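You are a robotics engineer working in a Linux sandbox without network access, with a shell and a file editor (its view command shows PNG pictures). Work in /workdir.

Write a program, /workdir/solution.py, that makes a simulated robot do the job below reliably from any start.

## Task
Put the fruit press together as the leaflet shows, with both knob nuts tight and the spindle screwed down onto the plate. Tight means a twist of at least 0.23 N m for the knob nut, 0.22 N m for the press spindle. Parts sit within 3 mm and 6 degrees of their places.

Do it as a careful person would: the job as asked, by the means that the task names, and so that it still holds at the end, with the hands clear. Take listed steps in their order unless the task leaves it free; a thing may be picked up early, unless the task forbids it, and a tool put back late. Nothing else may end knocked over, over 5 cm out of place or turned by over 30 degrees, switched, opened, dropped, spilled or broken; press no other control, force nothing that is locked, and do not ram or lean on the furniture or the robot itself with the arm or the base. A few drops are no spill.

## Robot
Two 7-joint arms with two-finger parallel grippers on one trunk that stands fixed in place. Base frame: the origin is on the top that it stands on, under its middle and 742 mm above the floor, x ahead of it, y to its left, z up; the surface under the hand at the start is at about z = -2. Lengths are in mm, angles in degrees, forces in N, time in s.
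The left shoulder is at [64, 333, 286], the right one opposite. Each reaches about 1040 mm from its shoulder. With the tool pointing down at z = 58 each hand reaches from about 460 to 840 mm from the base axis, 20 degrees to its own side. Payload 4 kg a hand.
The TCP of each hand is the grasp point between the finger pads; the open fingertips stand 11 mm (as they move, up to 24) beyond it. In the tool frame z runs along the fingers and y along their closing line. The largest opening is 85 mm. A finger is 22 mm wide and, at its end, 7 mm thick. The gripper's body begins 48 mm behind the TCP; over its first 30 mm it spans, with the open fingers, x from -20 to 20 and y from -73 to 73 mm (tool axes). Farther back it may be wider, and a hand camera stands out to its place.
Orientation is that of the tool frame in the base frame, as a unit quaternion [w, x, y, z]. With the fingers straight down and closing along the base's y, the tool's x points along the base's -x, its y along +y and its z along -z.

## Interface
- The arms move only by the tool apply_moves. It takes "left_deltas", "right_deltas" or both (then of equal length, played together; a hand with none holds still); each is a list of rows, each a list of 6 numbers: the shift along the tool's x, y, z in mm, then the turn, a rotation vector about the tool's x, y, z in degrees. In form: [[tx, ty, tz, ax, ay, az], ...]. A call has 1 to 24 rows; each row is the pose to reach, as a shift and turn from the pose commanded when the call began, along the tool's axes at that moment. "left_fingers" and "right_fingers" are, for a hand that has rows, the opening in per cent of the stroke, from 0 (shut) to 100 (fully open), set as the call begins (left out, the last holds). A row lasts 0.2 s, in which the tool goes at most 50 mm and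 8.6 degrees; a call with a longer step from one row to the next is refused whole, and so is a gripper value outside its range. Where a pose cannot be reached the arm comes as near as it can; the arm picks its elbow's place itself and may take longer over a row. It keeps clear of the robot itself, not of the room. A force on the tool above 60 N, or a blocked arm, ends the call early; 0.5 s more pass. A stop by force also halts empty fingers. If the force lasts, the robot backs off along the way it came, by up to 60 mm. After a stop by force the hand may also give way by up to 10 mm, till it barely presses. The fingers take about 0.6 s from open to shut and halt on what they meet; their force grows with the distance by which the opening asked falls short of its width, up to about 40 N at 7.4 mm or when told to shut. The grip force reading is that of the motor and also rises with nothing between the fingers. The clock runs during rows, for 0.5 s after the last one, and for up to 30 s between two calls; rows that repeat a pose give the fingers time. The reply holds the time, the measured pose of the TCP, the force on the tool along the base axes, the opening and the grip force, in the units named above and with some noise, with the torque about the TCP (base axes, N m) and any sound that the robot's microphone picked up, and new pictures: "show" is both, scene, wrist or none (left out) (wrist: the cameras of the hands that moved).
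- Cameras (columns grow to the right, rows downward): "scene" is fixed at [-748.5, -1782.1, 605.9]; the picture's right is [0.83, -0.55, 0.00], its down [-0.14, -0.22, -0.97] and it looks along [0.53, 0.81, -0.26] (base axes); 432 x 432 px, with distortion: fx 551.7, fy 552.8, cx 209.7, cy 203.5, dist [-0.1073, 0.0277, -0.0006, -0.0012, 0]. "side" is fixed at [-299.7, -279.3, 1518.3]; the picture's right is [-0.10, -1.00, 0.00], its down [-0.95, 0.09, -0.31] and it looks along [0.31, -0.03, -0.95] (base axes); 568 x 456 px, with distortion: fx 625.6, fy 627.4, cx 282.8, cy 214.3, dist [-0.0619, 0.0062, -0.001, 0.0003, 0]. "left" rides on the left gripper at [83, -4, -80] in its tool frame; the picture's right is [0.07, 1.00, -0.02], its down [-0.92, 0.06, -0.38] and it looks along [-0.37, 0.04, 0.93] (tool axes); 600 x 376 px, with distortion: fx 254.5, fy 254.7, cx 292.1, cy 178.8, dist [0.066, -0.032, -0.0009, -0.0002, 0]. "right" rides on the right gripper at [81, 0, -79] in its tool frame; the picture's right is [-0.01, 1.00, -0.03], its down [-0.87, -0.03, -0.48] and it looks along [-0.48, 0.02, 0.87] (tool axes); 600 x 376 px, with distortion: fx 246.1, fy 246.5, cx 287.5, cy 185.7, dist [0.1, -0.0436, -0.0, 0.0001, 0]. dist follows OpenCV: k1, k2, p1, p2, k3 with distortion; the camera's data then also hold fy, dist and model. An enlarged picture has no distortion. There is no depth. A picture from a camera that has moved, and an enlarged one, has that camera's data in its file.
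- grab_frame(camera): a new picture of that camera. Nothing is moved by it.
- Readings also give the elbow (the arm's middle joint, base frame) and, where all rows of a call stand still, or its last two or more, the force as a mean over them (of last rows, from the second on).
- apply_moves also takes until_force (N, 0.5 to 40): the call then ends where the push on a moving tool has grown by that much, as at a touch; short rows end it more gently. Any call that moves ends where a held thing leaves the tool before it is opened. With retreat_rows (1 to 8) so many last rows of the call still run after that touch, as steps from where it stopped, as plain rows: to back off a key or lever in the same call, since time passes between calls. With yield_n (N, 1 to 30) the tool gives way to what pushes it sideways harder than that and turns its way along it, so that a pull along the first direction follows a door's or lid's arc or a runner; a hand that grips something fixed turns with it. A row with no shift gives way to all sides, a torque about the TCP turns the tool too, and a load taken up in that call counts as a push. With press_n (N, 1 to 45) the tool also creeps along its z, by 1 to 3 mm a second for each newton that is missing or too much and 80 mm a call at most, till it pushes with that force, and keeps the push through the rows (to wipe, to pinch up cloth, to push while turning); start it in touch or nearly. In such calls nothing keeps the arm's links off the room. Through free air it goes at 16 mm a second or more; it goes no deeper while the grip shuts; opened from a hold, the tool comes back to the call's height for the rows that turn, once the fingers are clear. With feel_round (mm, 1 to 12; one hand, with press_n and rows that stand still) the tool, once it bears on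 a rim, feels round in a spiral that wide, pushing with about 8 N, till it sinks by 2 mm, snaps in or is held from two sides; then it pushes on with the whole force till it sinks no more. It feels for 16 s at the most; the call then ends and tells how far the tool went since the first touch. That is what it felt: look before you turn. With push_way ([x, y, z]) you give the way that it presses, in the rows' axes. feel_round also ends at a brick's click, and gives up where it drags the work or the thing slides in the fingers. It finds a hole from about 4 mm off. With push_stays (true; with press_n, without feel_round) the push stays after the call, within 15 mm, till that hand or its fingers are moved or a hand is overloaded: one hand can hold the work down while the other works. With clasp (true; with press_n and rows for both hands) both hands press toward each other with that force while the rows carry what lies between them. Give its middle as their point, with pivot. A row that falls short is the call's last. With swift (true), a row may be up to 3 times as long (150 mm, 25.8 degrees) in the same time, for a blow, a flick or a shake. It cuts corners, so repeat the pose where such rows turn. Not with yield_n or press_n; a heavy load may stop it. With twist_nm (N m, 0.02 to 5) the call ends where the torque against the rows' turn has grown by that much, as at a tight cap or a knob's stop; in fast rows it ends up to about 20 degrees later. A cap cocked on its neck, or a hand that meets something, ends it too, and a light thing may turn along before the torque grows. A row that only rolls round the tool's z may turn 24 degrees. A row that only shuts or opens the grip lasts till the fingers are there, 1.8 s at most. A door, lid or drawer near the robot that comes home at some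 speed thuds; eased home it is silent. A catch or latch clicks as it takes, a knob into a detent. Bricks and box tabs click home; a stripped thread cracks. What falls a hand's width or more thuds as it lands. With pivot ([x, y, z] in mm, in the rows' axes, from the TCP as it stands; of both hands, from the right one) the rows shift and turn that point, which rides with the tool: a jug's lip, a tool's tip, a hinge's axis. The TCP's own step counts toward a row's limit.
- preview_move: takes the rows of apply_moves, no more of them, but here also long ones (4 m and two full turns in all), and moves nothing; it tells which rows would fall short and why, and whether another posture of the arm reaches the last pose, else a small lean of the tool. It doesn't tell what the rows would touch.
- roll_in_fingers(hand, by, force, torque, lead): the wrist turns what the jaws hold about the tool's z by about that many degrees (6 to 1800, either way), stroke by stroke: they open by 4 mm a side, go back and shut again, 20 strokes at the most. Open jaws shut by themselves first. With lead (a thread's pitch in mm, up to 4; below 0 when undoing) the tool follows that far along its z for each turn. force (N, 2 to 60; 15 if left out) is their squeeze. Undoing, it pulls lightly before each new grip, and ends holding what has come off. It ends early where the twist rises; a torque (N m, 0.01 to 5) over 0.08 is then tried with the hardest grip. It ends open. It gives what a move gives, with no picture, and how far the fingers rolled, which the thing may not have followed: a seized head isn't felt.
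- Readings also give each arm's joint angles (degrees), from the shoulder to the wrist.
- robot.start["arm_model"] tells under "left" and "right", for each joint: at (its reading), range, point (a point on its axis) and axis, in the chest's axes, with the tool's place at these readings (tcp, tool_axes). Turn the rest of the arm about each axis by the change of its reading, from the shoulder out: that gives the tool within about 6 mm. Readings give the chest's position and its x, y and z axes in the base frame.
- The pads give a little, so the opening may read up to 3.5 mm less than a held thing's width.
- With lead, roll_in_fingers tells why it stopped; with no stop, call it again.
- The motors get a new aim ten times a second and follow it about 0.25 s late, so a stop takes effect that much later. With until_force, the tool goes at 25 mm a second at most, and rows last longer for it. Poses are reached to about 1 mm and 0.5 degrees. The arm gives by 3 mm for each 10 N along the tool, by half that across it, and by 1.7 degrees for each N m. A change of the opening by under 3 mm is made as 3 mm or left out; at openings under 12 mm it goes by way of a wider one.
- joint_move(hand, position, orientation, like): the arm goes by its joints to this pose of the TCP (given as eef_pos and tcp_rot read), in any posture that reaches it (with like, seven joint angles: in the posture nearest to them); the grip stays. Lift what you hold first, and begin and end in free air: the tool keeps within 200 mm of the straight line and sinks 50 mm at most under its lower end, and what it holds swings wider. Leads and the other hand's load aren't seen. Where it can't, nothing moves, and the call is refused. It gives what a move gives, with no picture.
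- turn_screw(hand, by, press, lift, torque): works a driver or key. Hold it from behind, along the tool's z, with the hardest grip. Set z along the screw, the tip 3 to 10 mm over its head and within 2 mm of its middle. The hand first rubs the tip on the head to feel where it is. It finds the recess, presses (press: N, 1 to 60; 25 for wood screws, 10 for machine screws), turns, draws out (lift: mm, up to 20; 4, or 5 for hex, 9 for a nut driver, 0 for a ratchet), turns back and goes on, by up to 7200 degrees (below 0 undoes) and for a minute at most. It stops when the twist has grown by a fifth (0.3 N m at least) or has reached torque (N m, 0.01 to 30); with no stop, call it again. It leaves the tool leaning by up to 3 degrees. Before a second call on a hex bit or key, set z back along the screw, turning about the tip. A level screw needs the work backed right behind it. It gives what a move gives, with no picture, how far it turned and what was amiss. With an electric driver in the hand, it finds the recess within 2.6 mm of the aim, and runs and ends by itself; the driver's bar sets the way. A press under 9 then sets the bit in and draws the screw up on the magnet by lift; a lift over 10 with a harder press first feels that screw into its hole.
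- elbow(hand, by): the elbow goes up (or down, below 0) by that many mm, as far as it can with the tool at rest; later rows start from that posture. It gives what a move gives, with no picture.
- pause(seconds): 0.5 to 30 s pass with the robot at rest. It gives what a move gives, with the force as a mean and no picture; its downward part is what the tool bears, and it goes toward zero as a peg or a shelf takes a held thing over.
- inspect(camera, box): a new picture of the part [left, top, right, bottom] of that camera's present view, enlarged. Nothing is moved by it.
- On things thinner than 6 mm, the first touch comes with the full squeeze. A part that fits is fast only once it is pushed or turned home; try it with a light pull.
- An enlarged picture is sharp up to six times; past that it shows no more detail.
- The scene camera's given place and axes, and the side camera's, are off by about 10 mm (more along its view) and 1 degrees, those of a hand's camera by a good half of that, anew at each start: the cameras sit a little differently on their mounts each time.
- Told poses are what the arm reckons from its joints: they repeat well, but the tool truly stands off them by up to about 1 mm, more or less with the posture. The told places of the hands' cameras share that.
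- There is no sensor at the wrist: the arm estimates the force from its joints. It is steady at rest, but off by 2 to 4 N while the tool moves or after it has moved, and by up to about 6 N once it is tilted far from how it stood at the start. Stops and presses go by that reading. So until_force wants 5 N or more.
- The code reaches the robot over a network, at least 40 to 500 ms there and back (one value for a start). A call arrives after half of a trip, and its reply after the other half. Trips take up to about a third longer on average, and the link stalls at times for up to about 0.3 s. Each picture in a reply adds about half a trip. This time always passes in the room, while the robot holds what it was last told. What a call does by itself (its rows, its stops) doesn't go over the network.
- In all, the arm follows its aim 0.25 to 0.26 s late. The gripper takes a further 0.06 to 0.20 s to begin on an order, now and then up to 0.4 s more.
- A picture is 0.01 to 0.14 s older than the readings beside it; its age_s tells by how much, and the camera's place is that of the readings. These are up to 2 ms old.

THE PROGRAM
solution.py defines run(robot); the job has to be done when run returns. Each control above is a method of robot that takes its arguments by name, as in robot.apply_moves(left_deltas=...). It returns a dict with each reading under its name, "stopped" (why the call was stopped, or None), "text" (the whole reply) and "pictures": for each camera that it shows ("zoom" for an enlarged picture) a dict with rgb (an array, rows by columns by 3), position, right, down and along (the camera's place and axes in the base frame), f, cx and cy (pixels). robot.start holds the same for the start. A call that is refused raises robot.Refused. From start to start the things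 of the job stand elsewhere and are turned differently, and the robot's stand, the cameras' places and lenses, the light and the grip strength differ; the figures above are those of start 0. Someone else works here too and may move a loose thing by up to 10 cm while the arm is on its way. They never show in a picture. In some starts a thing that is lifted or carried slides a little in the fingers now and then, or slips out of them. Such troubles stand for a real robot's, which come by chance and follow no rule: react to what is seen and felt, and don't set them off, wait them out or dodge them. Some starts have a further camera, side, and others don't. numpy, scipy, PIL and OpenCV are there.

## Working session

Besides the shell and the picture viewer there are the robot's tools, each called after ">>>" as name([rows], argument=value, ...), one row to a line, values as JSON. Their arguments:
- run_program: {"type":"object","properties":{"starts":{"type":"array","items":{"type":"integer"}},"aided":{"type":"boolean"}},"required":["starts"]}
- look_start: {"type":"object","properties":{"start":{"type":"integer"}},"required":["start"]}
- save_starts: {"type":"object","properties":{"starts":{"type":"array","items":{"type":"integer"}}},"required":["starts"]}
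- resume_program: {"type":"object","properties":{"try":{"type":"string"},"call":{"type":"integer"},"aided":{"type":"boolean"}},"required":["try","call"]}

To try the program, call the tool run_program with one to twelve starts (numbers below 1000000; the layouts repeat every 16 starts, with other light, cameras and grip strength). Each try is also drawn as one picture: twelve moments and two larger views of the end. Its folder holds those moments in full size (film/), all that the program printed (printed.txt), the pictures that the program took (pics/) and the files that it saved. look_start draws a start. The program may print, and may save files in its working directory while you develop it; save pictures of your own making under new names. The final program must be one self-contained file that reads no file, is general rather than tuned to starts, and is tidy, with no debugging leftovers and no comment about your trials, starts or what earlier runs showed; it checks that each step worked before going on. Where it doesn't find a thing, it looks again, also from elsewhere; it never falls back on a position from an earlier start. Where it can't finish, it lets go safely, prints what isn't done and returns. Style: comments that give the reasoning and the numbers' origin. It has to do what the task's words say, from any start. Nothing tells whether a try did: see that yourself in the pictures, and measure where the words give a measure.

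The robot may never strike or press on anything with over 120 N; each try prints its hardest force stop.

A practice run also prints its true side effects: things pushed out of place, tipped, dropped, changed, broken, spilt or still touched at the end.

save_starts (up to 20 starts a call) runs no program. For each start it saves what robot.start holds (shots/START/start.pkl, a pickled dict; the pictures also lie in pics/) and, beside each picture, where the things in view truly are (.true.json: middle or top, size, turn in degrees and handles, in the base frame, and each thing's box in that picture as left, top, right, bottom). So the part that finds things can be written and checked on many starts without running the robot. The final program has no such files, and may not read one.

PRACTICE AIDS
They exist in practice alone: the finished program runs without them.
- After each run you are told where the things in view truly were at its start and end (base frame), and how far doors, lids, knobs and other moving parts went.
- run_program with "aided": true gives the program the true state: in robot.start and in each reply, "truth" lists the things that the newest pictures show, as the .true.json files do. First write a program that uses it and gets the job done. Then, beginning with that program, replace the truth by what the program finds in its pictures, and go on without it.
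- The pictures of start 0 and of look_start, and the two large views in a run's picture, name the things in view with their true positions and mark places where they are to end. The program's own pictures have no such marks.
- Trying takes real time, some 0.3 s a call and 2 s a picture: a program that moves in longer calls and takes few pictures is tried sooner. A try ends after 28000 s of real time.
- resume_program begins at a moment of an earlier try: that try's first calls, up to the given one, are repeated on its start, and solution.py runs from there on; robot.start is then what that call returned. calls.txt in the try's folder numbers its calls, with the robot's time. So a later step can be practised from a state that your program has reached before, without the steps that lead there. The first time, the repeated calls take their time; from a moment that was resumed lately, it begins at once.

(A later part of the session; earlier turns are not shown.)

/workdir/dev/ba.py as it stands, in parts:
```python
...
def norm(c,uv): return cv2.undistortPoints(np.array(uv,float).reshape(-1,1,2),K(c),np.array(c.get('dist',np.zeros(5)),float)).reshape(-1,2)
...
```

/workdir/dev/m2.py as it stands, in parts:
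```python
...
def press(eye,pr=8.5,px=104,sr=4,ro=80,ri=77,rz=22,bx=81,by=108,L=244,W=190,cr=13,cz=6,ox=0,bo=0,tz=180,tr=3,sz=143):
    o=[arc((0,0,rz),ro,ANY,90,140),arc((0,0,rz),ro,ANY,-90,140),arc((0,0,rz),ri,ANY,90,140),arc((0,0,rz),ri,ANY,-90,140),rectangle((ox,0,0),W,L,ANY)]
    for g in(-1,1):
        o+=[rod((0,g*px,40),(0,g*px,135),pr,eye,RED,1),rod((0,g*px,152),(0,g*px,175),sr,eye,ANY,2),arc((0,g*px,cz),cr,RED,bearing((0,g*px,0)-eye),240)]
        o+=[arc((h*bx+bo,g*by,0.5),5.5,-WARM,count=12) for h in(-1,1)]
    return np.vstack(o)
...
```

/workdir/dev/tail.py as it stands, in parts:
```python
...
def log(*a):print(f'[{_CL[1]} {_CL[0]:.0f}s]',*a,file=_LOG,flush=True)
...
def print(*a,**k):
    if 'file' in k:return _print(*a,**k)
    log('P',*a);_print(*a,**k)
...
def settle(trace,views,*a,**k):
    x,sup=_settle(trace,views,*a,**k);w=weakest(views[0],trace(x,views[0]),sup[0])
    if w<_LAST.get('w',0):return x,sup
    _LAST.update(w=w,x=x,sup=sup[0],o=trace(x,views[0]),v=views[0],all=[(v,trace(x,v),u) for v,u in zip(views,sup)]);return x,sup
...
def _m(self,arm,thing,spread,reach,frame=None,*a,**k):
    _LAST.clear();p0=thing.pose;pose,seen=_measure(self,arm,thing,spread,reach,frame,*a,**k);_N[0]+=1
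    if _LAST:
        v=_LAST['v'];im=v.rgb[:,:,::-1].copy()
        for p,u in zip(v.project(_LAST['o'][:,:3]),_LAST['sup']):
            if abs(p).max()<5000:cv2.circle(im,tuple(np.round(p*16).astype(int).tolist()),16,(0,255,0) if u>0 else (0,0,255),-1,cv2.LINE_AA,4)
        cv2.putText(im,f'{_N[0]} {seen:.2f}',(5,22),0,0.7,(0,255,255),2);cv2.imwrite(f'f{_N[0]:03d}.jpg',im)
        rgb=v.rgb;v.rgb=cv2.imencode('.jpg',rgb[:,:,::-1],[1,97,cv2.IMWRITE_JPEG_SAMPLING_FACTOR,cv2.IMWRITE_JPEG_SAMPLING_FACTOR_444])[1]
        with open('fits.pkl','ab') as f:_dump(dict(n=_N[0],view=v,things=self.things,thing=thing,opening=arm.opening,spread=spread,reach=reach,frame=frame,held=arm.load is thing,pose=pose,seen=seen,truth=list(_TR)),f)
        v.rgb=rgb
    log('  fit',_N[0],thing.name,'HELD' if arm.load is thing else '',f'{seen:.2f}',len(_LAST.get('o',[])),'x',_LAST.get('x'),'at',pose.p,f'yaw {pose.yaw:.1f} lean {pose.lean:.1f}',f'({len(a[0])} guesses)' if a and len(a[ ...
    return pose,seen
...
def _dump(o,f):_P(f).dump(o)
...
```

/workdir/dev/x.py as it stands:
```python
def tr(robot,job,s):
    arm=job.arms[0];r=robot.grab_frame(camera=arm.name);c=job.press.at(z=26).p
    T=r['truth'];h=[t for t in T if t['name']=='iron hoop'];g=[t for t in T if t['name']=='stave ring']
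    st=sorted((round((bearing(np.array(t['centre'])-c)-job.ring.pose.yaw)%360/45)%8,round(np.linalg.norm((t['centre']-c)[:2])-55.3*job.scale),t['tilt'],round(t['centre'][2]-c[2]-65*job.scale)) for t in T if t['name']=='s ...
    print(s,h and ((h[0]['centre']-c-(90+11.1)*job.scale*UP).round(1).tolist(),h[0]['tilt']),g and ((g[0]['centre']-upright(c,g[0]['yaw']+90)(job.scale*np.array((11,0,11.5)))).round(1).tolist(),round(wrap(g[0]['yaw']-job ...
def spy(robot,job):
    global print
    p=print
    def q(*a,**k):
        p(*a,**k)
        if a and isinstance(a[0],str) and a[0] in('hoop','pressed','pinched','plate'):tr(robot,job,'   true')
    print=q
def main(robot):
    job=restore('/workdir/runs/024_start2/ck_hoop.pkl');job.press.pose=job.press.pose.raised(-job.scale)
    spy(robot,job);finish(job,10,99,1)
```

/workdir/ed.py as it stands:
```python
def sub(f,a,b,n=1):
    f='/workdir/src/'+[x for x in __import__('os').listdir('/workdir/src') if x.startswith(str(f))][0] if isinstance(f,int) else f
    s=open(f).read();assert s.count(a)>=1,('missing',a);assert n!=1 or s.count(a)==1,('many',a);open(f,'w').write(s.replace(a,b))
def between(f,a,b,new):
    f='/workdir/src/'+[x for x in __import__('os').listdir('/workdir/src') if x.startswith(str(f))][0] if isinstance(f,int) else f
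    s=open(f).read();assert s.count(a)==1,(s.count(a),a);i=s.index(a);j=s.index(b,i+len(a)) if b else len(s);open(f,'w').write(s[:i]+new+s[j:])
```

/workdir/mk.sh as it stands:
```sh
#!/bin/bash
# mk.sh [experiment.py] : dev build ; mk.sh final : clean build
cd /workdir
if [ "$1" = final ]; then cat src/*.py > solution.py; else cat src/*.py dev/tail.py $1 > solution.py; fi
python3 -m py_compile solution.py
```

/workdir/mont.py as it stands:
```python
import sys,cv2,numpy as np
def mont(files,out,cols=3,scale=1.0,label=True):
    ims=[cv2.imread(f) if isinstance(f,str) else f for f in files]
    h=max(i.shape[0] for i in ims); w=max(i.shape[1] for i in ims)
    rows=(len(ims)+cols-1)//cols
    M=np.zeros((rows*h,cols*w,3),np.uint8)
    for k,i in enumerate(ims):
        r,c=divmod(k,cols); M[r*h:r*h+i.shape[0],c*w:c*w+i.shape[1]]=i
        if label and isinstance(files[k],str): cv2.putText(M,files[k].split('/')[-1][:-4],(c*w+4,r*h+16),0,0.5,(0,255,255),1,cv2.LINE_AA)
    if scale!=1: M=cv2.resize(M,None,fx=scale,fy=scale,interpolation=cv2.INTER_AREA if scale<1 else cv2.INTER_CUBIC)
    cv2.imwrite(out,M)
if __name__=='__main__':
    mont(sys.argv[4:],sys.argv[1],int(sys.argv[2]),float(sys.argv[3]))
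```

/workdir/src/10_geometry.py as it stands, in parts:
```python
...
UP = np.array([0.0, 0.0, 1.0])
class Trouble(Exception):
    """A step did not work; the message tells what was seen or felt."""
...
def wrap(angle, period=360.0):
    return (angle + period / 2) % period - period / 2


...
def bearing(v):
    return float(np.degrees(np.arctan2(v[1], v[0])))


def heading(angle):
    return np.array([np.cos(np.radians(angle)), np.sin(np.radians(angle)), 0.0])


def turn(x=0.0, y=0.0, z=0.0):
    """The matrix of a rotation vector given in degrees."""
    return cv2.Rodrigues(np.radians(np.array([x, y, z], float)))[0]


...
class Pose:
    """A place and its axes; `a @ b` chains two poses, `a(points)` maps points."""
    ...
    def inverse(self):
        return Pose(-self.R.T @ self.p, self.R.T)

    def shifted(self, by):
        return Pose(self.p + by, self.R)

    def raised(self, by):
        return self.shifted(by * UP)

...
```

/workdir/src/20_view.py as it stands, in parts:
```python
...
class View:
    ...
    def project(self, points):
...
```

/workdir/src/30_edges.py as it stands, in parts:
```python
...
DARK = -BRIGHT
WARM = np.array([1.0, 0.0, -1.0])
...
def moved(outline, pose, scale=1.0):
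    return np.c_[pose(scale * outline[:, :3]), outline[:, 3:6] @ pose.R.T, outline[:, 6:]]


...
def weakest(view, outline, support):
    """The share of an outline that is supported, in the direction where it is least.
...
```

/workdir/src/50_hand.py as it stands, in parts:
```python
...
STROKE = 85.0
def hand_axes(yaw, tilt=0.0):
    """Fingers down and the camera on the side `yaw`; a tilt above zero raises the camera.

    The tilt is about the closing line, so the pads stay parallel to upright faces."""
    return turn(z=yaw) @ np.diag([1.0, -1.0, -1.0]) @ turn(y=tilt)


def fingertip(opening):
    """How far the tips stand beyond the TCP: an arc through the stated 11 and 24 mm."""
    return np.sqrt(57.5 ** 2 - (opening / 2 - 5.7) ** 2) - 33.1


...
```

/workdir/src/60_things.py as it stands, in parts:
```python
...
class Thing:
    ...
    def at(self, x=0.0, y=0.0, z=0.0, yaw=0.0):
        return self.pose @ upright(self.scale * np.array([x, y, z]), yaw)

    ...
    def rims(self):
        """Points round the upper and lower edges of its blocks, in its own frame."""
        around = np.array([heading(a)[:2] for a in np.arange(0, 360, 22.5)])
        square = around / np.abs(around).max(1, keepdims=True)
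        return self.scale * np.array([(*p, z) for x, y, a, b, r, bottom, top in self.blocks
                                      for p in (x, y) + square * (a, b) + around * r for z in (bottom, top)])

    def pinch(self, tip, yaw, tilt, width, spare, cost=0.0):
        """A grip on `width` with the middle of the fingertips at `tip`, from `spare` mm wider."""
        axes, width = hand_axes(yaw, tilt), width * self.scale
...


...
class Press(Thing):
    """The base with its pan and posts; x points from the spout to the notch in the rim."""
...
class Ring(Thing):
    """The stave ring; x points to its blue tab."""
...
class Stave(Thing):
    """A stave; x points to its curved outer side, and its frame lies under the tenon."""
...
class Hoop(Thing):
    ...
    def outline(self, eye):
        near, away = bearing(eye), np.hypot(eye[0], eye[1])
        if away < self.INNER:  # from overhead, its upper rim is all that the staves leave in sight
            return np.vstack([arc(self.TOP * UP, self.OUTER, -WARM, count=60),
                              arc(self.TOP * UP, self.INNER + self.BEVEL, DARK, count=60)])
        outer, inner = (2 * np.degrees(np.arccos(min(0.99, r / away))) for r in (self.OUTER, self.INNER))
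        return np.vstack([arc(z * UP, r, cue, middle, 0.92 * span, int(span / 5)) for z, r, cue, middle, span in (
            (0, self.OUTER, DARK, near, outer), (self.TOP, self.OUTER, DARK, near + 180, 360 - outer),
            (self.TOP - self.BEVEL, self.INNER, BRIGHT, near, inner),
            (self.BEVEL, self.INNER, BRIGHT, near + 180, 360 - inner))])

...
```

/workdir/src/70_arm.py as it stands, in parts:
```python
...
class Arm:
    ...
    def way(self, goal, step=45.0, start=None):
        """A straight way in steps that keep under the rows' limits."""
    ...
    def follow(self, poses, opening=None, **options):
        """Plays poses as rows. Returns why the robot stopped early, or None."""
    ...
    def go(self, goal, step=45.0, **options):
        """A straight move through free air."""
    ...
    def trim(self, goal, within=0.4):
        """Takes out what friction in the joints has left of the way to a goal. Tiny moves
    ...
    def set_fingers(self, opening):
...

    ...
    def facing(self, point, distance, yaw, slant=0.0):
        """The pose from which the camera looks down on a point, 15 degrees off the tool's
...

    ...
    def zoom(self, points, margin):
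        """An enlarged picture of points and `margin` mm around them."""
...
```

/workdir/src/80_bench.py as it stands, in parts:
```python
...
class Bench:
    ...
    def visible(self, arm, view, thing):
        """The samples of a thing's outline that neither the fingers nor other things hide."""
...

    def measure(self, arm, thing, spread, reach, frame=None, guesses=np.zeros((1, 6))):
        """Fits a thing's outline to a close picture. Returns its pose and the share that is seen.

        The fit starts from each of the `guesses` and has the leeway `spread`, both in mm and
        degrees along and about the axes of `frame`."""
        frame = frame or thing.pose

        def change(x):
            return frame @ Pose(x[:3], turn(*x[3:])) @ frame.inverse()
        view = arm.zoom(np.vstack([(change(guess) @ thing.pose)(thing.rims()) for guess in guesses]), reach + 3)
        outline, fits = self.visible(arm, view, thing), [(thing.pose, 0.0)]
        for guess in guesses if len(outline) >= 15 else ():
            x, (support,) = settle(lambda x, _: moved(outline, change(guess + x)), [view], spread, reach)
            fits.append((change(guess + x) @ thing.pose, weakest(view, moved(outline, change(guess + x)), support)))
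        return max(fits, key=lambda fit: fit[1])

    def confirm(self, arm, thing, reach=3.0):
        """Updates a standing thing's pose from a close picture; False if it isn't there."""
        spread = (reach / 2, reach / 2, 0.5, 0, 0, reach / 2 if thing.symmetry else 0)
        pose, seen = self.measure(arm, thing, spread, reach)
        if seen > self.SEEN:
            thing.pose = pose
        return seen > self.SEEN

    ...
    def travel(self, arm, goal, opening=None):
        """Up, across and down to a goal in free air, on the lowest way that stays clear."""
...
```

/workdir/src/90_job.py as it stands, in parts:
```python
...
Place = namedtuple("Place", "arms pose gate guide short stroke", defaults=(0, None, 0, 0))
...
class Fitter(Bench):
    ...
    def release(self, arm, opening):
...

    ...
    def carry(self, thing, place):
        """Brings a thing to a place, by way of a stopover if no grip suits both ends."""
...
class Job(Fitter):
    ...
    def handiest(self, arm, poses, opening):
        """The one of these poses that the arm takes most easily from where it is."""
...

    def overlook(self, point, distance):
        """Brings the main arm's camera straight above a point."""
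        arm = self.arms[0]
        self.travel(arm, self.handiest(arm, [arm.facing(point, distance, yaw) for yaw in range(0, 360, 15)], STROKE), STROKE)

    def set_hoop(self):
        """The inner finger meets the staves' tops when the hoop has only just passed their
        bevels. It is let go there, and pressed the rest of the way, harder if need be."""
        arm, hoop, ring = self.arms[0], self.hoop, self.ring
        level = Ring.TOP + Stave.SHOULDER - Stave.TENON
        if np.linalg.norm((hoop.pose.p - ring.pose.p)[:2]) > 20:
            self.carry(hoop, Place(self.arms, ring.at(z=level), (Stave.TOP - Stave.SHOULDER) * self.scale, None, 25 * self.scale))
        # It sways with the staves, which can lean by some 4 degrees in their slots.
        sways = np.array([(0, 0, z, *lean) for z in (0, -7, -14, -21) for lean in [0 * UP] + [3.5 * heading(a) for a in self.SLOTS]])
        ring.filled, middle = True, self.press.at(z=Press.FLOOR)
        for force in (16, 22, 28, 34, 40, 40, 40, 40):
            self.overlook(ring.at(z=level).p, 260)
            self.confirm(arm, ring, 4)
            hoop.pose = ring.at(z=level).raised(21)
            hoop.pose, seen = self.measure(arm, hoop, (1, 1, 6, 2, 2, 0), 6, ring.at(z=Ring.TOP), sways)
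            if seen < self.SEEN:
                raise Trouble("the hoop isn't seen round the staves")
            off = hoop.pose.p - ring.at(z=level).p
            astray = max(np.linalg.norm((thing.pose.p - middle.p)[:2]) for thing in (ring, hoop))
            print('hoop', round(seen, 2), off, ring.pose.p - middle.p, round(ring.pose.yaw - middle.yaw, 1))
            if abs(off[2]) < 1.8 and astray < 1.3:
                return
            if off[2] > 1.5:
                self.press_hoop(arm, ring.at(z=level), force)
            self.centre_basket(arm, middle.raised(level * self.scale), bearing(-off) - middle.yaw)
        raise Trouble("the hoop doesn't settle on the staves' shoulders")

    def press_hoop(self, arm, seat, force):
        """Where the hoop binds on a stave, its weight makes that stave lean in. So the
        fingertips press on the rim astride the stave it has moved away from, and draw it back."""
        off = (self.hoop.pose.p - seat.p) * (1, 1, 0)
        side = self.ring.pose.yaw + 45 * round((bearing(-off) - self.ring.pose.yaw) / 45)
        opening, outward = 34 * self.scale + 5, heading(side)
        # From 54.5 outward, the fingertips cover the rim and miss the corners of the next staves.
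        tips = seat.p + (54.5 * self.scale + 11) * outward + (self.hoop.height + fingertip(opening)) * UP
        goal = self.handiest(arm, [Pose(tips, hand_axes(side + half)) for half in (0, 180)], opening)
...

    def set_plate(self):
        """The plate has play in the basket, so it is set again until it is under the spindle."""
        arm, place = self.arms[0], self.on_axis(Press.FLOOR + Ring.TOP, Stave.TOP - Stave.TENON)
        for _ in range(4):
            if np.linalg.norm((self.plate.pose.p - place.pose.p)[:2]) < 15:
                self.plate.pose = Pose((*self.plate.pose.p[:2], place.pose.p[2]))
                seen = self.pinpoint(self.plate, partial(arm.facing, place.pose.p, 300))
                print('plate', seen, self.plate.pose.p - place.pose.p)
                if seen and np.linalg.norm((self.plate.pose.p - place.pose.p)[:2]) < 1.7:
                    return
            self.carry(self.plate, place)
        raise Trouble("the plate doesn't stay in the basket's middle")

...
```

>>> resume_program(try="024_start2", call=260, aided=true)

```text
start 2: the program ran to its end; ended at 672 s after 45 calls; force stops 0; side effects: fp stave4 is still touched; fp hoop is still touched; picture: runs/042_start2/film.png
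truly, at the start (base frame, mm): stave ring middle [361.0, 482.0, 10.0], turned -93.0 degrees; stave middle [199.0, 136.0, 59.0], turned 47.0 degrees; stave middle [166.0, 101.0, 59.0], turned 47.0 degrees; stave middle [133.0, 66.0, 59.0], turned 50.0 degrees; stave middle [100.0, 31.0, 59.0], turned 42.0 degrees; stave middle [242.0, 95.0, 59.0], turned -133.0 degrees; stave middle [209.0, 60.0, 59.0], turned -133.0 degrees; stave middle [176.0, 25.0, 59.0], turned -133.0 degrees; stave middle [144.0, -10.0, 59.0], turned -133.0 degrees; iron hoop middle [334.0, -195.0, 9.0], turned -114.0 degrees; pressing plate middle [521.0, 636.0, 48.0], turned -102.0 degrees; cross beam middle [194.0, 442.0, 14.0], turned -97.0 degrees; knob nut middle [238.0, 705.0, 8.0], turned -90.0 degrees; knob nut middle [430.0, 670.0, 8.0], turned -83.0 degrees; press spindle middle [498.0, -45.0, 51.0], turned 33.0 degrees; spindle block middle [498.0, -45.0, 19.0], turned -115.0 degrees
truly, at the end (base frame, mm): stave ring middle [398.0, 213.0, 35.0], turned -101.0 degrees; stave middle [397.0, 265.0, 85.0], turned -11.0 degrees; stave middle [360.0, 256.0, 85.0], turned 34.0 degrees; stave middle [336.0, 225.0, 85.0], turned 79.0 degrees; stave middle [343.0, 184.0, 88.0], turned 126.0 degrees; stave middle [378.0, 164.0, 85.0], turned 169.0 degrees; stave middle [416.0, 171.0, 85.0], turned -145.0 degrees; stave middle [437.0, 205.0, 85.0], turned -100.0 degrees; stave middle [429.0, 243.0, 85.0], turned -56.0 degrees; iron hoop middle [383.0, 213.0, 120.0], turned -86.0 degrees; pressing plate middle [521.0, 636.0, 48.0], turned -102.0 degrees; cross beam middle [194.0, 442.0, 14.0], turned -97.0 degrees; knob nut middle [238.0, 705.0, 8.0], turned -90.0 degrees; knob nut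 middle [430.0, 670.0, 8.0], turned -83.0 degrees; press spindle middle [498.0, -45.0, 51.0], turned 33.0 degrees; stave rack middle [171.0, 63.0, 9.0], turned -133.0 degrees
hoop 0.63 [-3.91  5.54 19.16] [ 0.69 -0.42 -0.67] -1.8
   true ([-3.8, 6.1, 19.8], 4) ([0.9, 0.1, 0.5], -2.0) 8 0:-2/3 6:-3/3 7:-3/4
pressed -45.0 [-2.88  4.7  -0.07] [ 1.7 -1.2 10.2]
   true ([-5.8, 3.1, -3.2], 8) ([0.8, 2.8, 0.5], -0.0) 8 0:-3/4 1:-1/4 2:-1/4 3:0/2 6:-5/4 7:-4/4
pinched [-0.31  0.19 -0.11] 13.1 [0.1 1.1 2. ]
   true ([0.2, 1.1, 1.8], 5) ([0.8, 0.8, 0.5], -0.0) 8 4:-3/3 5:-5/4 6:-4/4
Trouble with the hoop: the fingers shut to 17.6 mm, which doesn't suit the iron hoop
left ['the hoop', 'the plate', 'the beam', 'knob nut 1', 'knob nut 2', 'the spindle']
```

```bash
cd /workdir && ls runs/042_start2/pics | tail -8; tail -22 runs/042_start2/log.txt | cut -c1-190; python3 mont.py v/a.png 2 1 $(ls runs/042_start2/pics/*left.png | tail -2) runs/041_start2/f014.jpg runs/041_start2/f012.jpg
```

```text
326_zoom.json
326_zoom.png
327_left.json
327_left.png
333_left.json
333_left.png
341_left.json
341_left.png
[29 626s]     apply l (24, [0.0, 0.0, 34.6, 0.0, 0.0, 0.0]) {'until_force': 16} -> [419.9, 165.7, 156.1] F [0.6, 0.4, 14.6] Tz 0.14 op 38.1 4.6 q3 -1.2 q7 31.3  
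[30 627s]     apply l (1, [0.0, 0.0, 1.4, 0.0, 0.0, 0.0]) {'until_force': 16} -> [419.1, 165.9, 153.0] F [1.7, -1.2, 10.2] Tz 0.26 op 37.8 2.5 q3 -1.2 q7 31.3  
[30 627s] P pressed -45.0 [-2.88  4.7  -0.07] [ 1.7 -1.2 10.2]
[31 627s] P    true ([-5.8, 3.1, -3.2], 8) ([0.8, 2.8, 0.5], -0.0) 8 0:-3/4 1:-1/4 2:-1/4 3:0/2 6:-5/4 7:-4/4
[32 630s]     apply l (8, [0.0, 0.0, -74.8, 0.0, 0.0, 0.0])  -> [418.1, 166.3, 223.7] F [1.7, 0.7, -2.3] Tz 0.13 op 37.1 0.1 q3 -1.5 q7 31.0  
[33 630s]     apply l (1, [0.0, 0.0, 0.0, 0.0, 0.0, 0.0])  -> [418.1, 166.5, 222.9] F [1.7, 0.7, -2.3] Tz 0.14 op 37.1 0.0 q3 -1.5 q7 31.0  
[34 636s]     joint l   -> [416.4, 171.5, 208.2] F [0.0, 0.6, -1.6] Tz 0.06 op 37.1 0.0 q3 0.6 q7 -59.4  
[35 637s]     apply l (2, [0.0, 0.0, 0.0, 0.0, 0.0, 0.0]) {'left_fingers': 46.6} -> [416.5, 171.5, 208.3] F [0.0, 0.5, -1.6] Tz 0.04 op 40.3 0.2 q3 0.6 q7 -59.4  
[36 641s]     apply l (16, [0.0, 0.0, 70.0, 0.0, 0.0, 0.0]) {'until_force': 12} -> [416.5, 171.4, 137.3] F [1.0, 2.0, 2.5] Tz 0.1 op 40.3 0.0 q3 0.6 q7 -59.2  
[37 648s]     apply l (4, [0.0, 0.0, 0.0, 0.0, 0.0, 0.0]) {'left_fingers': 0.0} -> [416.5, 171.4, 137.7] F [0.1, 1.1, 2.0] Tz 0.16 op 13.1 81.1 q3 0.7 q7 -59.2  
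[37 648s] P pinched [-0.31  0.19 -0.11] 13.1 [0.1 1.1 2. ]
[38 648s] P    true ([0.2, 1.1, 1.8], 5) ([0.8, 0.8, 0.5], -0.0) 8 4:-3/3 5:-5/4 6:-4/4
[39 650s]     apply l (4, [0.0, 0.0, 0.0, 0.0, 0.0, 0.0]) {'left_fingers': 46.6} -> [416.5, 171.3, 137.7] F [0.8, 0.9, 1.8] Tz 0.12 op 40.0 0.0 q3 0.7 q7 -59.2  
[40 652s]     apply l (7, [0.0, 0.0, -70.0, 0.0, 0.0, 0.0])  -> [416.0, 171.3, 208.2] F [1.0, 0.2, -3.1] Tz 0.14 op 40.0 0.1 q3 0.8 q7 -59.4  
[41 654s]     apply l (3, [0.0, 0.0, -44.0, 0.0, 0.0, 0.0])  -> [416.6, 171.5, 252.0] F [0.9, 0.7, -1.4] Tz 0.22 op 40.0 0.0 q3 0.8 q7 -59.4  
[42 659s]     joint l   -> [343.1, 182.6, 251.7] F [3.1, -0.3, -0.2] Tz 0.2 op 40.0 0.1 q3 -4.8 q7 26.2  
[43 661s]     apply l (5, [0.0, 0.0, 44.0, 0.0, 0.0, 0.0]) {'left_fingers': 46.6} -> [342.9, 182.9, 207.5] F [0.5, 0.5, 1.0] Tz 0.11 op 40.0 0.2 q3 -0.4 q7 26.7  
[44 665s]     apply l (16, [0.0, 0.0, 70.0, 0.0, 0.0, 0.0]) {'until_force': 12} -> [342.9, 182.8, 138.0] F [-0.2, 1.4, 1.3] Tz 0.13 op 40.0 0.0 q3 -0.7 q7 26.5  
[45 672s]     apply l (4, [0.0, 0.0, 0.0, 0.0, 0.0, 0.0]) {'left_fingers': 0.0} -> [341.6, 182.3, 141.4] F [-4.4, -1.2, 8.9] Tz 0.37 op 17.6 80.8 q3 -0.5 q7 25.2  
[45 672s] P Trouble with the hoop: the fingers shut to 17.6 mm, which doesn't suit the iron hoop
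[45 672s] P left ['the hoop', 'the plate', 'the beam', 'knob nut 1', 'knob nut 2', 'the spindle']
[45 672s] real 121 cpu 2
```

View /workdir/v/a.png

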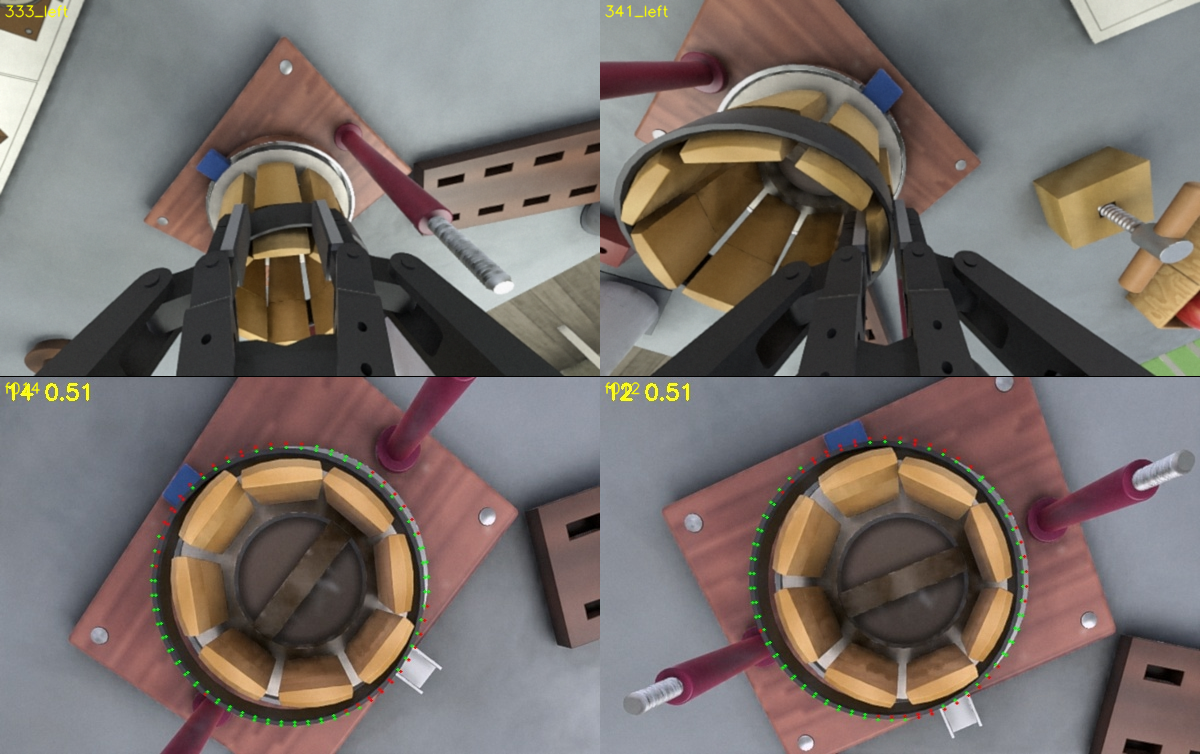

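```bash
cd /workdir && python3 - <<'E'
from ed import *
sub(60,"if away < self.INNER:  #","if away < max(self.INNER, eye[2] / 3):  #")
between(80,"    def measure(self","    def confirm(self",'''    def measure(self, arm, thing, spread, reach, frame=None, guesses=np.zeros((1, 6)), stances=(None,)):
        """Fits a thing's outline to a close picture, or to one from each of the hand's `stances`.
        Returns its pose and the share that is seen.

        The fit starts from each of the `guesses` and has the leeway `spread`, both in mm and
        degrees along and about the axes of `frame`."""
        frame, sights, fits = frame or thing.pose, {}, [(thing.pose, 0.0)]

        def change(x):
            return frame @ Pose(x[:3], turn(*x[3:])) @ frame.inverse()
        for stance in stances:
            if stance:
                arm.go(stance, 25)
            view = arm.zoom(np.vstack([(change(guess) @ thing.pose)(thing.rims()) for guess in guesses]), reach + 3)
            sights[view] = self.visible(arm, view, thing)
        for guess in guesses if min(map(len, sights.values())) >= 15 else ():
            x, supports = settle(lambda x, view: moved(sights[view], change(guess + x)), list(sights), spread, reach)
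            shares = [weakest(view, moved(sights[view], change(guess + x)), support) for view, support in zip(sights, supports)]
            fits.append((change(guess + x) @ thing.pose, np.mean(shares)))
        return max(fits, key=lambda fit: fit[1])

''')
between(90,"    def overlook(self","    def set_plate(self):",'''    def overlook(self, point, distance):
        """Brings the main arm's camera straight above a point."""
        arm = self.arms[0]
        self.travel(arm, self.handiest(arm, [arm.facing(point, distance, yaw) for yaw in range(0, 360, 15)], STROKE), STROKE)

    def set_hoop(self):
        """The inner finger meets the staves' tops when the hoop has only just passed their bevels,
        so it is let go there. It is a push fit, and the loose staves let it tip. So its highest
        side is pressed down, harder if need be, and it is drawn to the middle, by turns."""
        arm, hoop, ring = self.arms[0], self.hoop, self.ring
        level = (Ring.TOP + Stave.SHOULDER - Stave.TENON) * self.scale
        seat, force = self.press.at(z=Press.FLOOR).raised(level), 16
        if np.linalg.norm((hoop.pose.p - seat.p)[:2]) > 20:
            self.carry(hoop, Place(self.arms, ring.pose.raised(level), (Stave.TOP - Stave.SHOULDER) * self.scale,
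                                   short=25 * self.scale))
        ring.filled = True
        for _ in range(12):
            self.see_hoop(arm, seat)
            off, slope = hoop.pose.p - seat.p, -hoop.radius * hoop.pose.R[:2, 2]
            astray = max(off[:2], (ring.pose.p - seat.p)[:2], key=np.linalg.norm)
            print('hoop', off, slope, (ring.pose.p - seat.p)[:2], round(ring.pose.yaw - seat.yaw, 1))
            if off[2] + np.linalg.norm(slope) > 2.5:
                self.press_hoop(arm, seat, bearing(slope), force)
                force = min(force + 6, 40)
            elif np.linalg.norm(slope) > 2.5:
                self.pinch_basket(arm, seat, bearing(slope))
            elif np.linalg.norm(astray) > 1.4:
                self.pinch_basket(arm, seat, bearing(-astray))
            else:
                return
        raise Trouble("the hoop doesn't settle on the staves' shoulders")

    def see_hoop(self, arm, seat):
        """The ring shows only straight down the basket; the hoop's tilt takes views from all round."""
        self.overlook(seat.p, 270)
        self.confirm(arm, self.ring, 4)
        self.hoop.pose = seat
        guesses = [(*aside[:2], z, 0, 0, 0) for z in (0, 10, 20) for aside in [0 * UP] + [6 * heading(a) for a in self.SLOTS]]
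        pose, seen = self.measure(arm, self.hoop, (3, 3, 6, 5, 5, 0), 6, seat, np.array(guesses),
                                  [arm.aim.shifted(55 * heading(a)) for a in (0, 120, 240)])
        if seen < self.SEEN:
            raise Trouble("the hoop isn't seen round the staves")
        self.hoop.pose = pose

    def press_hoop(self, arm, seat, side, force):
        """Presses on the rim with the fingertips, astride the stave that is nearest to a side."""
        side -= wrap(side - self.ring.pose.yaw, 45)
        opening, outward = 34 * self.scale + 5, heading(side)
        # From 53 outward, the fingertips cover the rim and miss the corners of the next staves.
        rim = self.hoop.pose(self.hoop.pose.R.T @ outward * (53, 53, 0) * self.scale + self.hoop.height * UP)
        tool = rim + 11 * outward + fingertip(opening) * UP
        touch = self.handiest(arm, [Pose(tool, hand_axes(side + half)) for half in (0, 180)], opening)
        self.travel(arm, touch.raised(50), opening)
        arm.go(touch.raised(15), 12)
        # The arm gives by 0.3 mm for each newton.
        arm.follow(arm.way(touch.raised(seat.p[2] + self.hoop.height - rim[2] - 0.3 * force), 2), until_force=force)
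        print('pressed', round(wrap(side - self.ring.pose.yaw)), arm.pose.p - touch.p, arm.pose.p[2] - fingertip(opening) - self.hoop.height - seat.p[2], arm.force)
        for _ in range(2):
            arm.follow(arm.way(touch.raised(50), 10))

    def pinch_basket(self, arm, seat, side):
        """Pinching a stave against the hoop stands both upright in the hand's middle, and the ring
        follows the stave. Only at the diagonal staves does the hand clear the posts."""
        slot = side - seat.yaw - wrap(side - seat.yaw - 45, 90)
        grips = [self.hoop.pinch(55.1 * heading(slot) + 6 * UP, slot + half, 0, 14.2, 26) for half in (90, -90)]
        opening = grips[0].opening
        goal = self.handiest(arm, [seat @ grip.pose for grip in grips], opening)
        self.travel(arm, goal.raised(self.HOVER), opening)
        arm.go(goal, 5, until_force=self.TOUCH)
        arm.trim(goal)
        arm.set_fingers(0)
        print('pinched', round(slot), arm.pose.p - goal.p, arm.opening, arm.force)
        self.release(arm, opening)

''')
sub('dev/tail.py',"if a and len(a[0])>1 else ''","if a and len(a[0])>1 else ''")
E
./mk.sh dev/x.py
```

```text
(no output)
```

>>> resume_program(try="024_start2", call=260, aided=true)

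```text
start 2: the program ran to its end; ended at 618 s after 29 calls; force stops 0; side effects: none; picture: runs/043_start2/film.png
truly, at the start (base frame, mm): stave ring middle [361.0, 482.0, 10.0], turned -93.0 degrees; stave middle [199.0, 136.0, 59.0], turned 47.0 degrees; stave middle [166.0, 101.0, 59.0], turned 47.0 degrees; stave middle [133.0, 66.0, 59.0], turned 50.0 degrees; stave middle [100.0, 31.0, 59.0], turned 42.0 degrees; stave middle [242.0, 95.0, 59.0], turned -133.0 degrees; stave middle [209.0, 60.0, 59.0], turned -133.0 degrees; stave middle [176.0, 25.0, 59.0], turned -133.0 degrees; stave middle [144.0, -10.0, 59.0], turned -133.0 degrees; iron hoop middle [334.0, -195.0, 9.0], turned -114.0 degrees; pressing plate middle [521.0, 636.0, 48.0], turned -102.0 degrees; cross beam middle [194.0, 442.0, 14.0], turned -97.0 degrees; knob nut middle [238.0, 705.0, 8.0], turned -90.0 degrees; knob nut middle [430.0, 670.0, 8.0], turned -83.0 degrees; press spindle middle [498.0, -45.0, 51.0], turned 33.0 degrees; spindle block middle [498.0, -45.0, 19.0], turned -115.0 degrees
truly, at the end (base frame, mm): stave ring middle [397.0, 213.0, 35.0], turned -101.0 degrees; stave middle [396.0, 267.0, 85.0], turned -11.0 degrees; stave middle [357.0, 258.0, 85.0], turned 34.0 degrees; stave middle [336.0, 224.0, 85.0], turned 79.0 degrees; stave middle [345.0, 188.0, 86.0], turned 124.0 degrees; stave middle [378.0, 167.0, 86.0], turned 169.0 degrees; stave middle [415.0, 174.0, 86.0], turned -146.0 degrees; stave middle [438.0, 205.0, 85.0], turned -101.0 degrees; stave middle [430.0, 245.0, 85.0], turned -56.0 degrees; iron hoop middle [389.0, 224.0, 139.0], turned -85.0 degrees; pressing plate middle [521.0, 636.0, 48.0], turned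 -102.0 degrees; cross beam middle [194.0, 442.0, 14.0], turned -97.0 degrees; knob nut middle [238.0, 705.0, 8.0], turned -90.0 degrees; knob nut middle [430.0, 670.0, 8.0], turned -83.0 degrees; press spindle middle [498.0, -45.0, 51.0], turned 33.0 degrees; stave rack middle [171.0, 63.0, 9.0], turned -133.0 degrees
Trouble with the hoop: the hoop isn't seen round the staves
left ['the hoop', 'the plate', 'the beam', 'knob nut 1', 'knob nut 2', 'the spindle']
```

```bash
cd /workdir && tail -9 runs/043_start2/log.txt | cut -c1-220; python3 - <<'E'
from ed import *
# harness: save every view of a multi-view fit
between('dev/tail.py',"    if _LAST:\n        v=_LAST['v']","    log('  fit'",'''    for i,(v,o,su) in enumerate(_LAST.get('all',[])):
        _N[0]+=i>0;im=v.rgb[:,:,::-1].copy()
        for p,u in zip(v.project(o[:,:3]),su):
            if abs(p).max()<5000:cv2.circle(im,tuple(np.round(p*16).astype(int).tolist()),16,(0,255,0) if u>0 else (0,0,255),-1,cv2.LINE_AA,4)
        cv2.putText(im,f'{_N[0]} {seen:.2f}',(5,22),0,0.7,(0,255,255),2);cv2.imwrite(f'f{_N[0]:03d}.jpg',im)
        rgb=v.rgb;v.rgb=cv2.imencode('.jpg',rgb[:,:,::-1],[1,97,cv2.IMWRITE_JPEG_SAMPLING_FACTOR,cv2.IMWRITE_JPEG_SAMPLING_FACTOR_444])[1]
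        with open('fits.pkl','ab') as f:_dump(dict(n=_N[0],view=v,things=self.things,thing=thing,opening=arm.opening,spread=spread,reach=reach,frame=frame,held=arm.load is thing,pose=pose,seen=seen,truth=list(_TR)),f)
        v.rgb=rgb
''')
E
python3 mont.py v/a.png 2 1 runs/043_start2/f008.jpg $(ls runs/043_start2/pics/*zoom.png | tail -3)
```

```text
[22 611s]     apply l (2, [0.0, 0.0, 0.0, 0.0, 0.0, 0.0]) {'left_fingers': 100.0} -> [372.8, 265.7, 276.4] F [2.7, -1.9, 0.3] Tz 0.01 op 84.8 0.1 q3 4.6 q7 84.9  
[23 611s]   fit 7 stave ring  0.76 86 x [ 0.64  0.02 -0.05  0.    0.   -0.28] at [386.79 213.82  22.77] yaw -10.9 lean 0.0  TRUE-fit [-0.1, 1.2, 1.2] tilt 0
[24 613s]     apply l (4, [13.7, -53.1, 3.7, 0.0, 0.0, 0.0])  -> [427.7, 265.8, 276.4] F [-1.0, 0.6, -1.6] Tz 0.28 op 84.8 0.0 q3 0.0 q7 84.1  
[26 615s]     apply l (5, [-65.1, 67.4, -17.4, 0.0, 0.0, 0.0])  -> [344.9, 313.2, 276.0] F [0.9, 0.4, -1.5] Tz 0.12 op 84.8 0.1 q3 4.4 q7 94.6  
[28 618s]     apply l (5, [88.9, 24.7, 23.8, 0.0, 0.0, 0.0])  -> [344.9, 218.0, 276.3] F [0.4, -0.9, 1.2] Tz -0.01 op 84.8 0.1 q3 -6.4 q7 75.2  
[29 618s]   fit 8 iron hoop  0.37 96 x [-2.22  4.63 -2.24 -2.49 -1.19  0.  ] at [389.19 222.32 127.35] yaw -9.0 lean 2.8 (27 guesses) TRUE-fit [-0.0, 1.2, 1.0] tilt 5
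[29 618s] P Trouble with the hoop: the hoop isn't seen round the staves
[29 618s] P left ['the hoop', 'the plate', 'the beam', 'knob nut 1', 'knob nut 2', 'the spindle']
[29 618s] real 46 cpu 2
```

View /workdir/v/a.png

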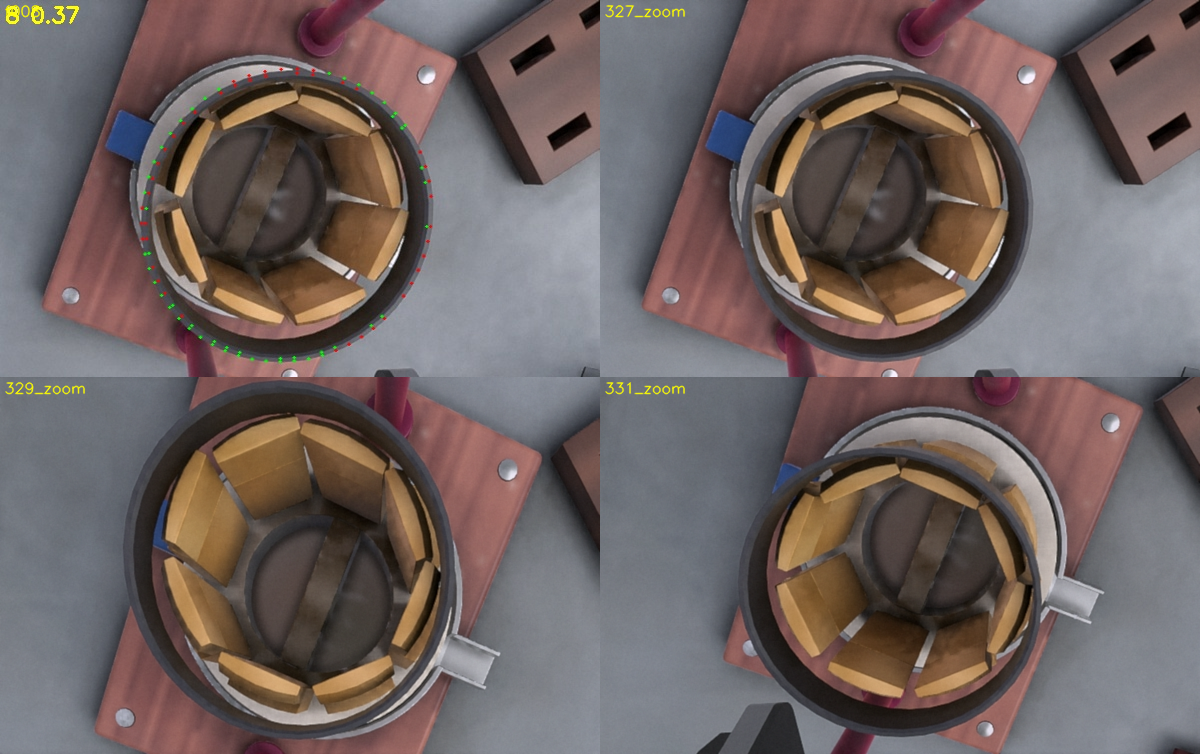

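```bash
cd /workdir && python3 - <<'E'
from ed import *
sub(60,"self.OUTER, -WARM, count=60","self.OUTER, DARK - WARM, count=60")
E
./mk.sh dev/x.py
```

```text
(no output)
```

>>> resume_program(try="024_start2", call=260, aided=true)

```text
start 2: the program ran to its end; ended at 1014 s after 222 calls; force stops 0; side effects: none; picture: runs/044_start2/film.png
truly, at the start (base frame, mm): stave ring middle [361.0, 482.0, 10.0], turned -93.0 degrees; stave middle [199.0, 136.0, 59.0], turned 47.0 degrees; stave middle [166.0, 101.0, 59.0], turned 47.0 degrees; stave middle [133.0, 66.0, 59.0], turned 50.0 degrees; stave middle [100.0, 31.0, 59.0], turned 42.0 degrees; stave middle [242.0, 95.0, 59.0], turned -133.0 degrees; stave middle [209.0, 60.0, 59.0], turned -133.0 degrees; stave middle [176.0, 25.0, 59.0], turned -133.0 degrees; stave middle [144.0, -10.0, 59.0], turned -133.0 degrees; iron hoop middle [334.0, -195.0, 9.0], turned -114.0 degrees; pressing plate middle [521.0, 636.0, 48.0], turned -102.0 degrees; cross beam middle [194.0, 442.0, 14.0], turned -97.0 degrees; knob nut middle [238.0, 705.0, 8.0], turned -90.0 degrees; knob nut middle [430.0, 670.0, 8.0], turned -83.0 degrees; press spindle middle [498.0, -45.0, 51.0], turned 33.0 degrees; spindle block middle [498.0, -45.0, 19.0], turned -115.0 degrees
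truly, at the end (base frame, mm): stave ring middle [397.0, 213.0, 35.0], turned -99.0 degrees; stave middle [394.0, 267.0, 85.0], turned -9.0 degrees; stave middle [355.0, 257.0, 85.0], turned 36.0 degrees; stave middle [334.0, 223.0, 85.0], turned 81.0 degrees; stave middle [344.0, 184.0, 85.0], turned 127.0 degrees; stave middle [378.0, 162.0, 85.0], turned 172.0 degrees; stave middle [417.0, 172.0, 85.0], turned -144.0 degrees; stave middle [439.0, 207.0, 85.0], turned -99.0 degrees; stave middle [429.0, 245.0, 85.0], turned -54.0 degrees; iron hoop middle [386.0, 213.0, 121.0], turned -81.0 degrees; pressing plate middle [386.0, 214.0, 95.0], turned -78.0 degrees; cross beam middle [194.0, 442.0, 14.0], turned -97.0 degrees; knob nut middle [238.0, 705.0, 8.0], turned -90.0 degrees; knob nut middle [430.0, 670.0, 8.0], turned -83.0 degrees; press spindle middle [498.0, -45.0, 51.0], turned 33.0 degrees; stave rack middle [171.0, 63.0, 9.0], turned -133.0 degrees
hoop [-5.27 -5.53 17.97] [3.79 2.63] [ 0.61 -0.7 ] -1.5
   true ([-5.8, -4.9, 18.8], 4) ([0.8, -0.0, 0.5], -1.0) 8 0:-3/4 1:-3/5 2:-3/4 3:-1/2
pressed 45 [  0.79  -0.48 -11.07] 10.76554158264726 [ 1.9 -0.1  3.2]
   true ([-4.8, 2.1, 7.8], 4) ([0.8, 3.0, 0.5], -1.0) 8 0:-2/3 1:0/4 7:-3/2
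hoop [-5.71  0.34  5.17] [ 5.47 -0.38] [1.1  1.68] -1.5
   true ([-6.8, 1.1, 6.8], 5) ([0.8, 3.0, 0.5], -1.0) 8 0:-3/4 1:-2/5 2:1/3 7:-4/3
pressed 0 [ 2.7  -0.3  -9.34] 0.36554158264725345 [ 1.   1.3 14.4]
   true ([-4.8, -1.9, 2.8], 2) ([-0.1, 0.1, 0.5], -2.0) 8 0:-3/4 1:-3/5 2:-2/3 7:-2/2
hoop [-6.27 -1.6   1.77] [-0.74  0.61] [-0.07 -0.  ] -2.1
   true ([-5.8, -0.9, 2.8], 1) ([-0.1, 1.1, 0.5], -2.0) 8 0:-4/4 1:-4/5 2:-2/3 7:-4/4
pressed 135 [ 1.23  0.72 -3.19] -0.6344584173527466 [ 0.2  5.4 20. ]
   true ([-5.8, -0.9, 0.8], 2) ([-0.1, 0.1, 0.5], -2.0) 8 0:-3/4 1:-3/5 2:-2/3 7:-2/2
hoop [-5.73 -2.07 -0.38] [2.36 0.27] [ 0.21 -0.4 ] -1.6
   true ([-5.8, -0.9, 0.8], 2) ([-0.1, 0.1, 0.5], -2.0) 8 0:-3/4 1:-3/5 2:-2/3 7:-2/2
pinched 45 [ 0.23 -0.08  0.18] 12.8 [-0.2 -1.8  1.9]
   true ([0.2, -0.9, 1.8], 1) ([0.8, -1.2, 0.5], -0.0) 8 
hoop [-0.29 -2.31  0.03] [ 0.74 -0.2 ] [ 1.42 -2.01] 0.2
   true ([-0.8, -1.9, 0.8], 1) ([0.8, -1.2, 0.5], -0.0) 8 
pinched 135 [ 0.4   0.16 -0.12] 12.8 [1.4 2.6 1.1]
   true ([0.2, 0.1, 0.8], 1) ([0.8, 0.8, 0.5], -0.0) 8 
hoop [-0.22 -1.06  0.04] [ 0.62 -0.  ] [ 0.79 -0.09] 0.4
   true ([0.2, -0.9, 0.8], 1) ([0.8, 0.8, 0.5], -0.0) 8 
plate False [0. 0. 0.]
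   true ([0.2, -0.9, 0.8], 1) ([0.8, 0.8, 0.5], -0.0) 8 
plate False [0. 0. 0.]
   true ([0.2, -0.9, 0.8], 1) ([0.8, 0.8, 0.5], -0.0) 8 
plate False [0. 0. 0.]
   true ([0.2, -0.9, 0.8], 1) ([0.8, 0.8, 0.5], -0.0) 8 
Trouble with the plate: the plate doesn't stay in the basket's middle
left ['the plate', 'the beam', 'knob nut 1', 'knob nut 2', 'the spindle']
```

```bash
cd /workdir && grep "plate\|TAKE" runs/044_start2/log.txt | cut -c1-190 | head -16;  n=$(grep " pin " runs/044_start2/log.txt | head -1 | awk '{print $4}'); python3 mont.py v/a.png 3 0.66 $(for i in 6 4 3 2 1 0; do printf "runs/044_start2/f%03d.jpg " $((n-i)); done)
```

```text
[0 0s] TAKE iron hoop [ 336.  -196.    -2.2] left cost 9.9 grip [ 44.47 -37.32  36.68] yaw -130 tilt 0
[115 767s] CHECKPOINT plate 115
[115 767s] STEP the plate
[115 767s] TAKE pressing plate [520.  634.   -2.2] left cost 8.2 grip [  0.     0.   100.58] yaw 80 tilt 0
[118 774s]   fit 31 pressing plate  0.78 132 x [ 1.21  0.15 -0.19  0.    0.    0.  ] at [521.21 634.15  -2.39] yaw 0.0 lean 0.0  TRUE-fit [-0.2, 1.8, 1.1] tilt 0
[120 777s]   fit 32 pressing plate  0.83 132 x [-0.09 -0.08 -0.25  0.    0.    0.  ] at [521.12 634.07  -2.64] yaw 0.0 lean 0.0  TRUE-fit [-0.1, 1.9, 1.3] tilt 0
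[124 784s]   fit 33 pressing plate HELD 0.68 119 x [ 0.03  0.1   0.29 -0.09  0.18 -0.01] at [521.01 633.62  52.06] yaw -0.0 lean 0.2  TRUE-fit [0.0, 2.2, 1.6] tilt 0
[128 793s]   fit 34 pressing plate HELD 0.66 119 x [ 0.06 -0.15 -0.24 -0.25 -0.32 -0.03] at [386.33 214.26 165.81] yaw -49.0 lean 0.4  TRUE-fit [1.0, 0.8, 1.9] tilt 0
[130 795s]   fit 35 pressing plate HELD 0.73 118 x [-0.01  0.1   0.47 -0.03  0.11 -0.03] at [385.58 213.65 145.19] yaw -48.9 lean 0.4  TRUE-fit [1.3, 1.1, 1.5] tilt 0
[133 804s]   fit 36 pressing plate HELD 0.66 98 x [ 0.08 -0.14 -1.05 -0.08  0.19 -0.  ] at [386.58 212.68  43.74] yaw -48.9 lean 0.5  TRUE-fit [1.5, 1.9, 2.0] tilt 0
[141 830s]   pin 38 pressing plate [0.34 0.33] x [2.37 0.15 0.68 0.06 0.15] at [385.8  213.88  45.46]
[141 830s] P plate False [0. 0. 0.]
[142 830s] TAKE pressing plate [385.8  213.88  45.46] left cost 14.6 grip [  0.     0.   100.58] yaw -60 tilt 0
[145 838s]   fit 39 pressing plate  0.68 118 x [2.7  0.78 0.03 0.   0.   0.  ] at [388.5  214.66  45.49] yaw 0.0 lean 0.0  TRUE-fit [-0.5, 0.3, 0.2] tilt 0
[147 841s]   fit 40 pressing plate  0.69 117 x [-0.22 -0.01 -0.12  0.    0.    0.  ] at [388.28 214.65  45.37] yaw 0.0 lean 0.0  TRUE-fit [-0.3, 0.4, 0.3] tilt 0
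[151 848s]   fit 41 pressing plate HELD 0.65 116 x [-0.04 -0.16  0.44 -0.09  0.35  0.  ] at [387.43 215.08 100.91] yaw 0.1 lean 0.4  TRUE-fit [0.3, 0.1, -0.2] tilt 0
```

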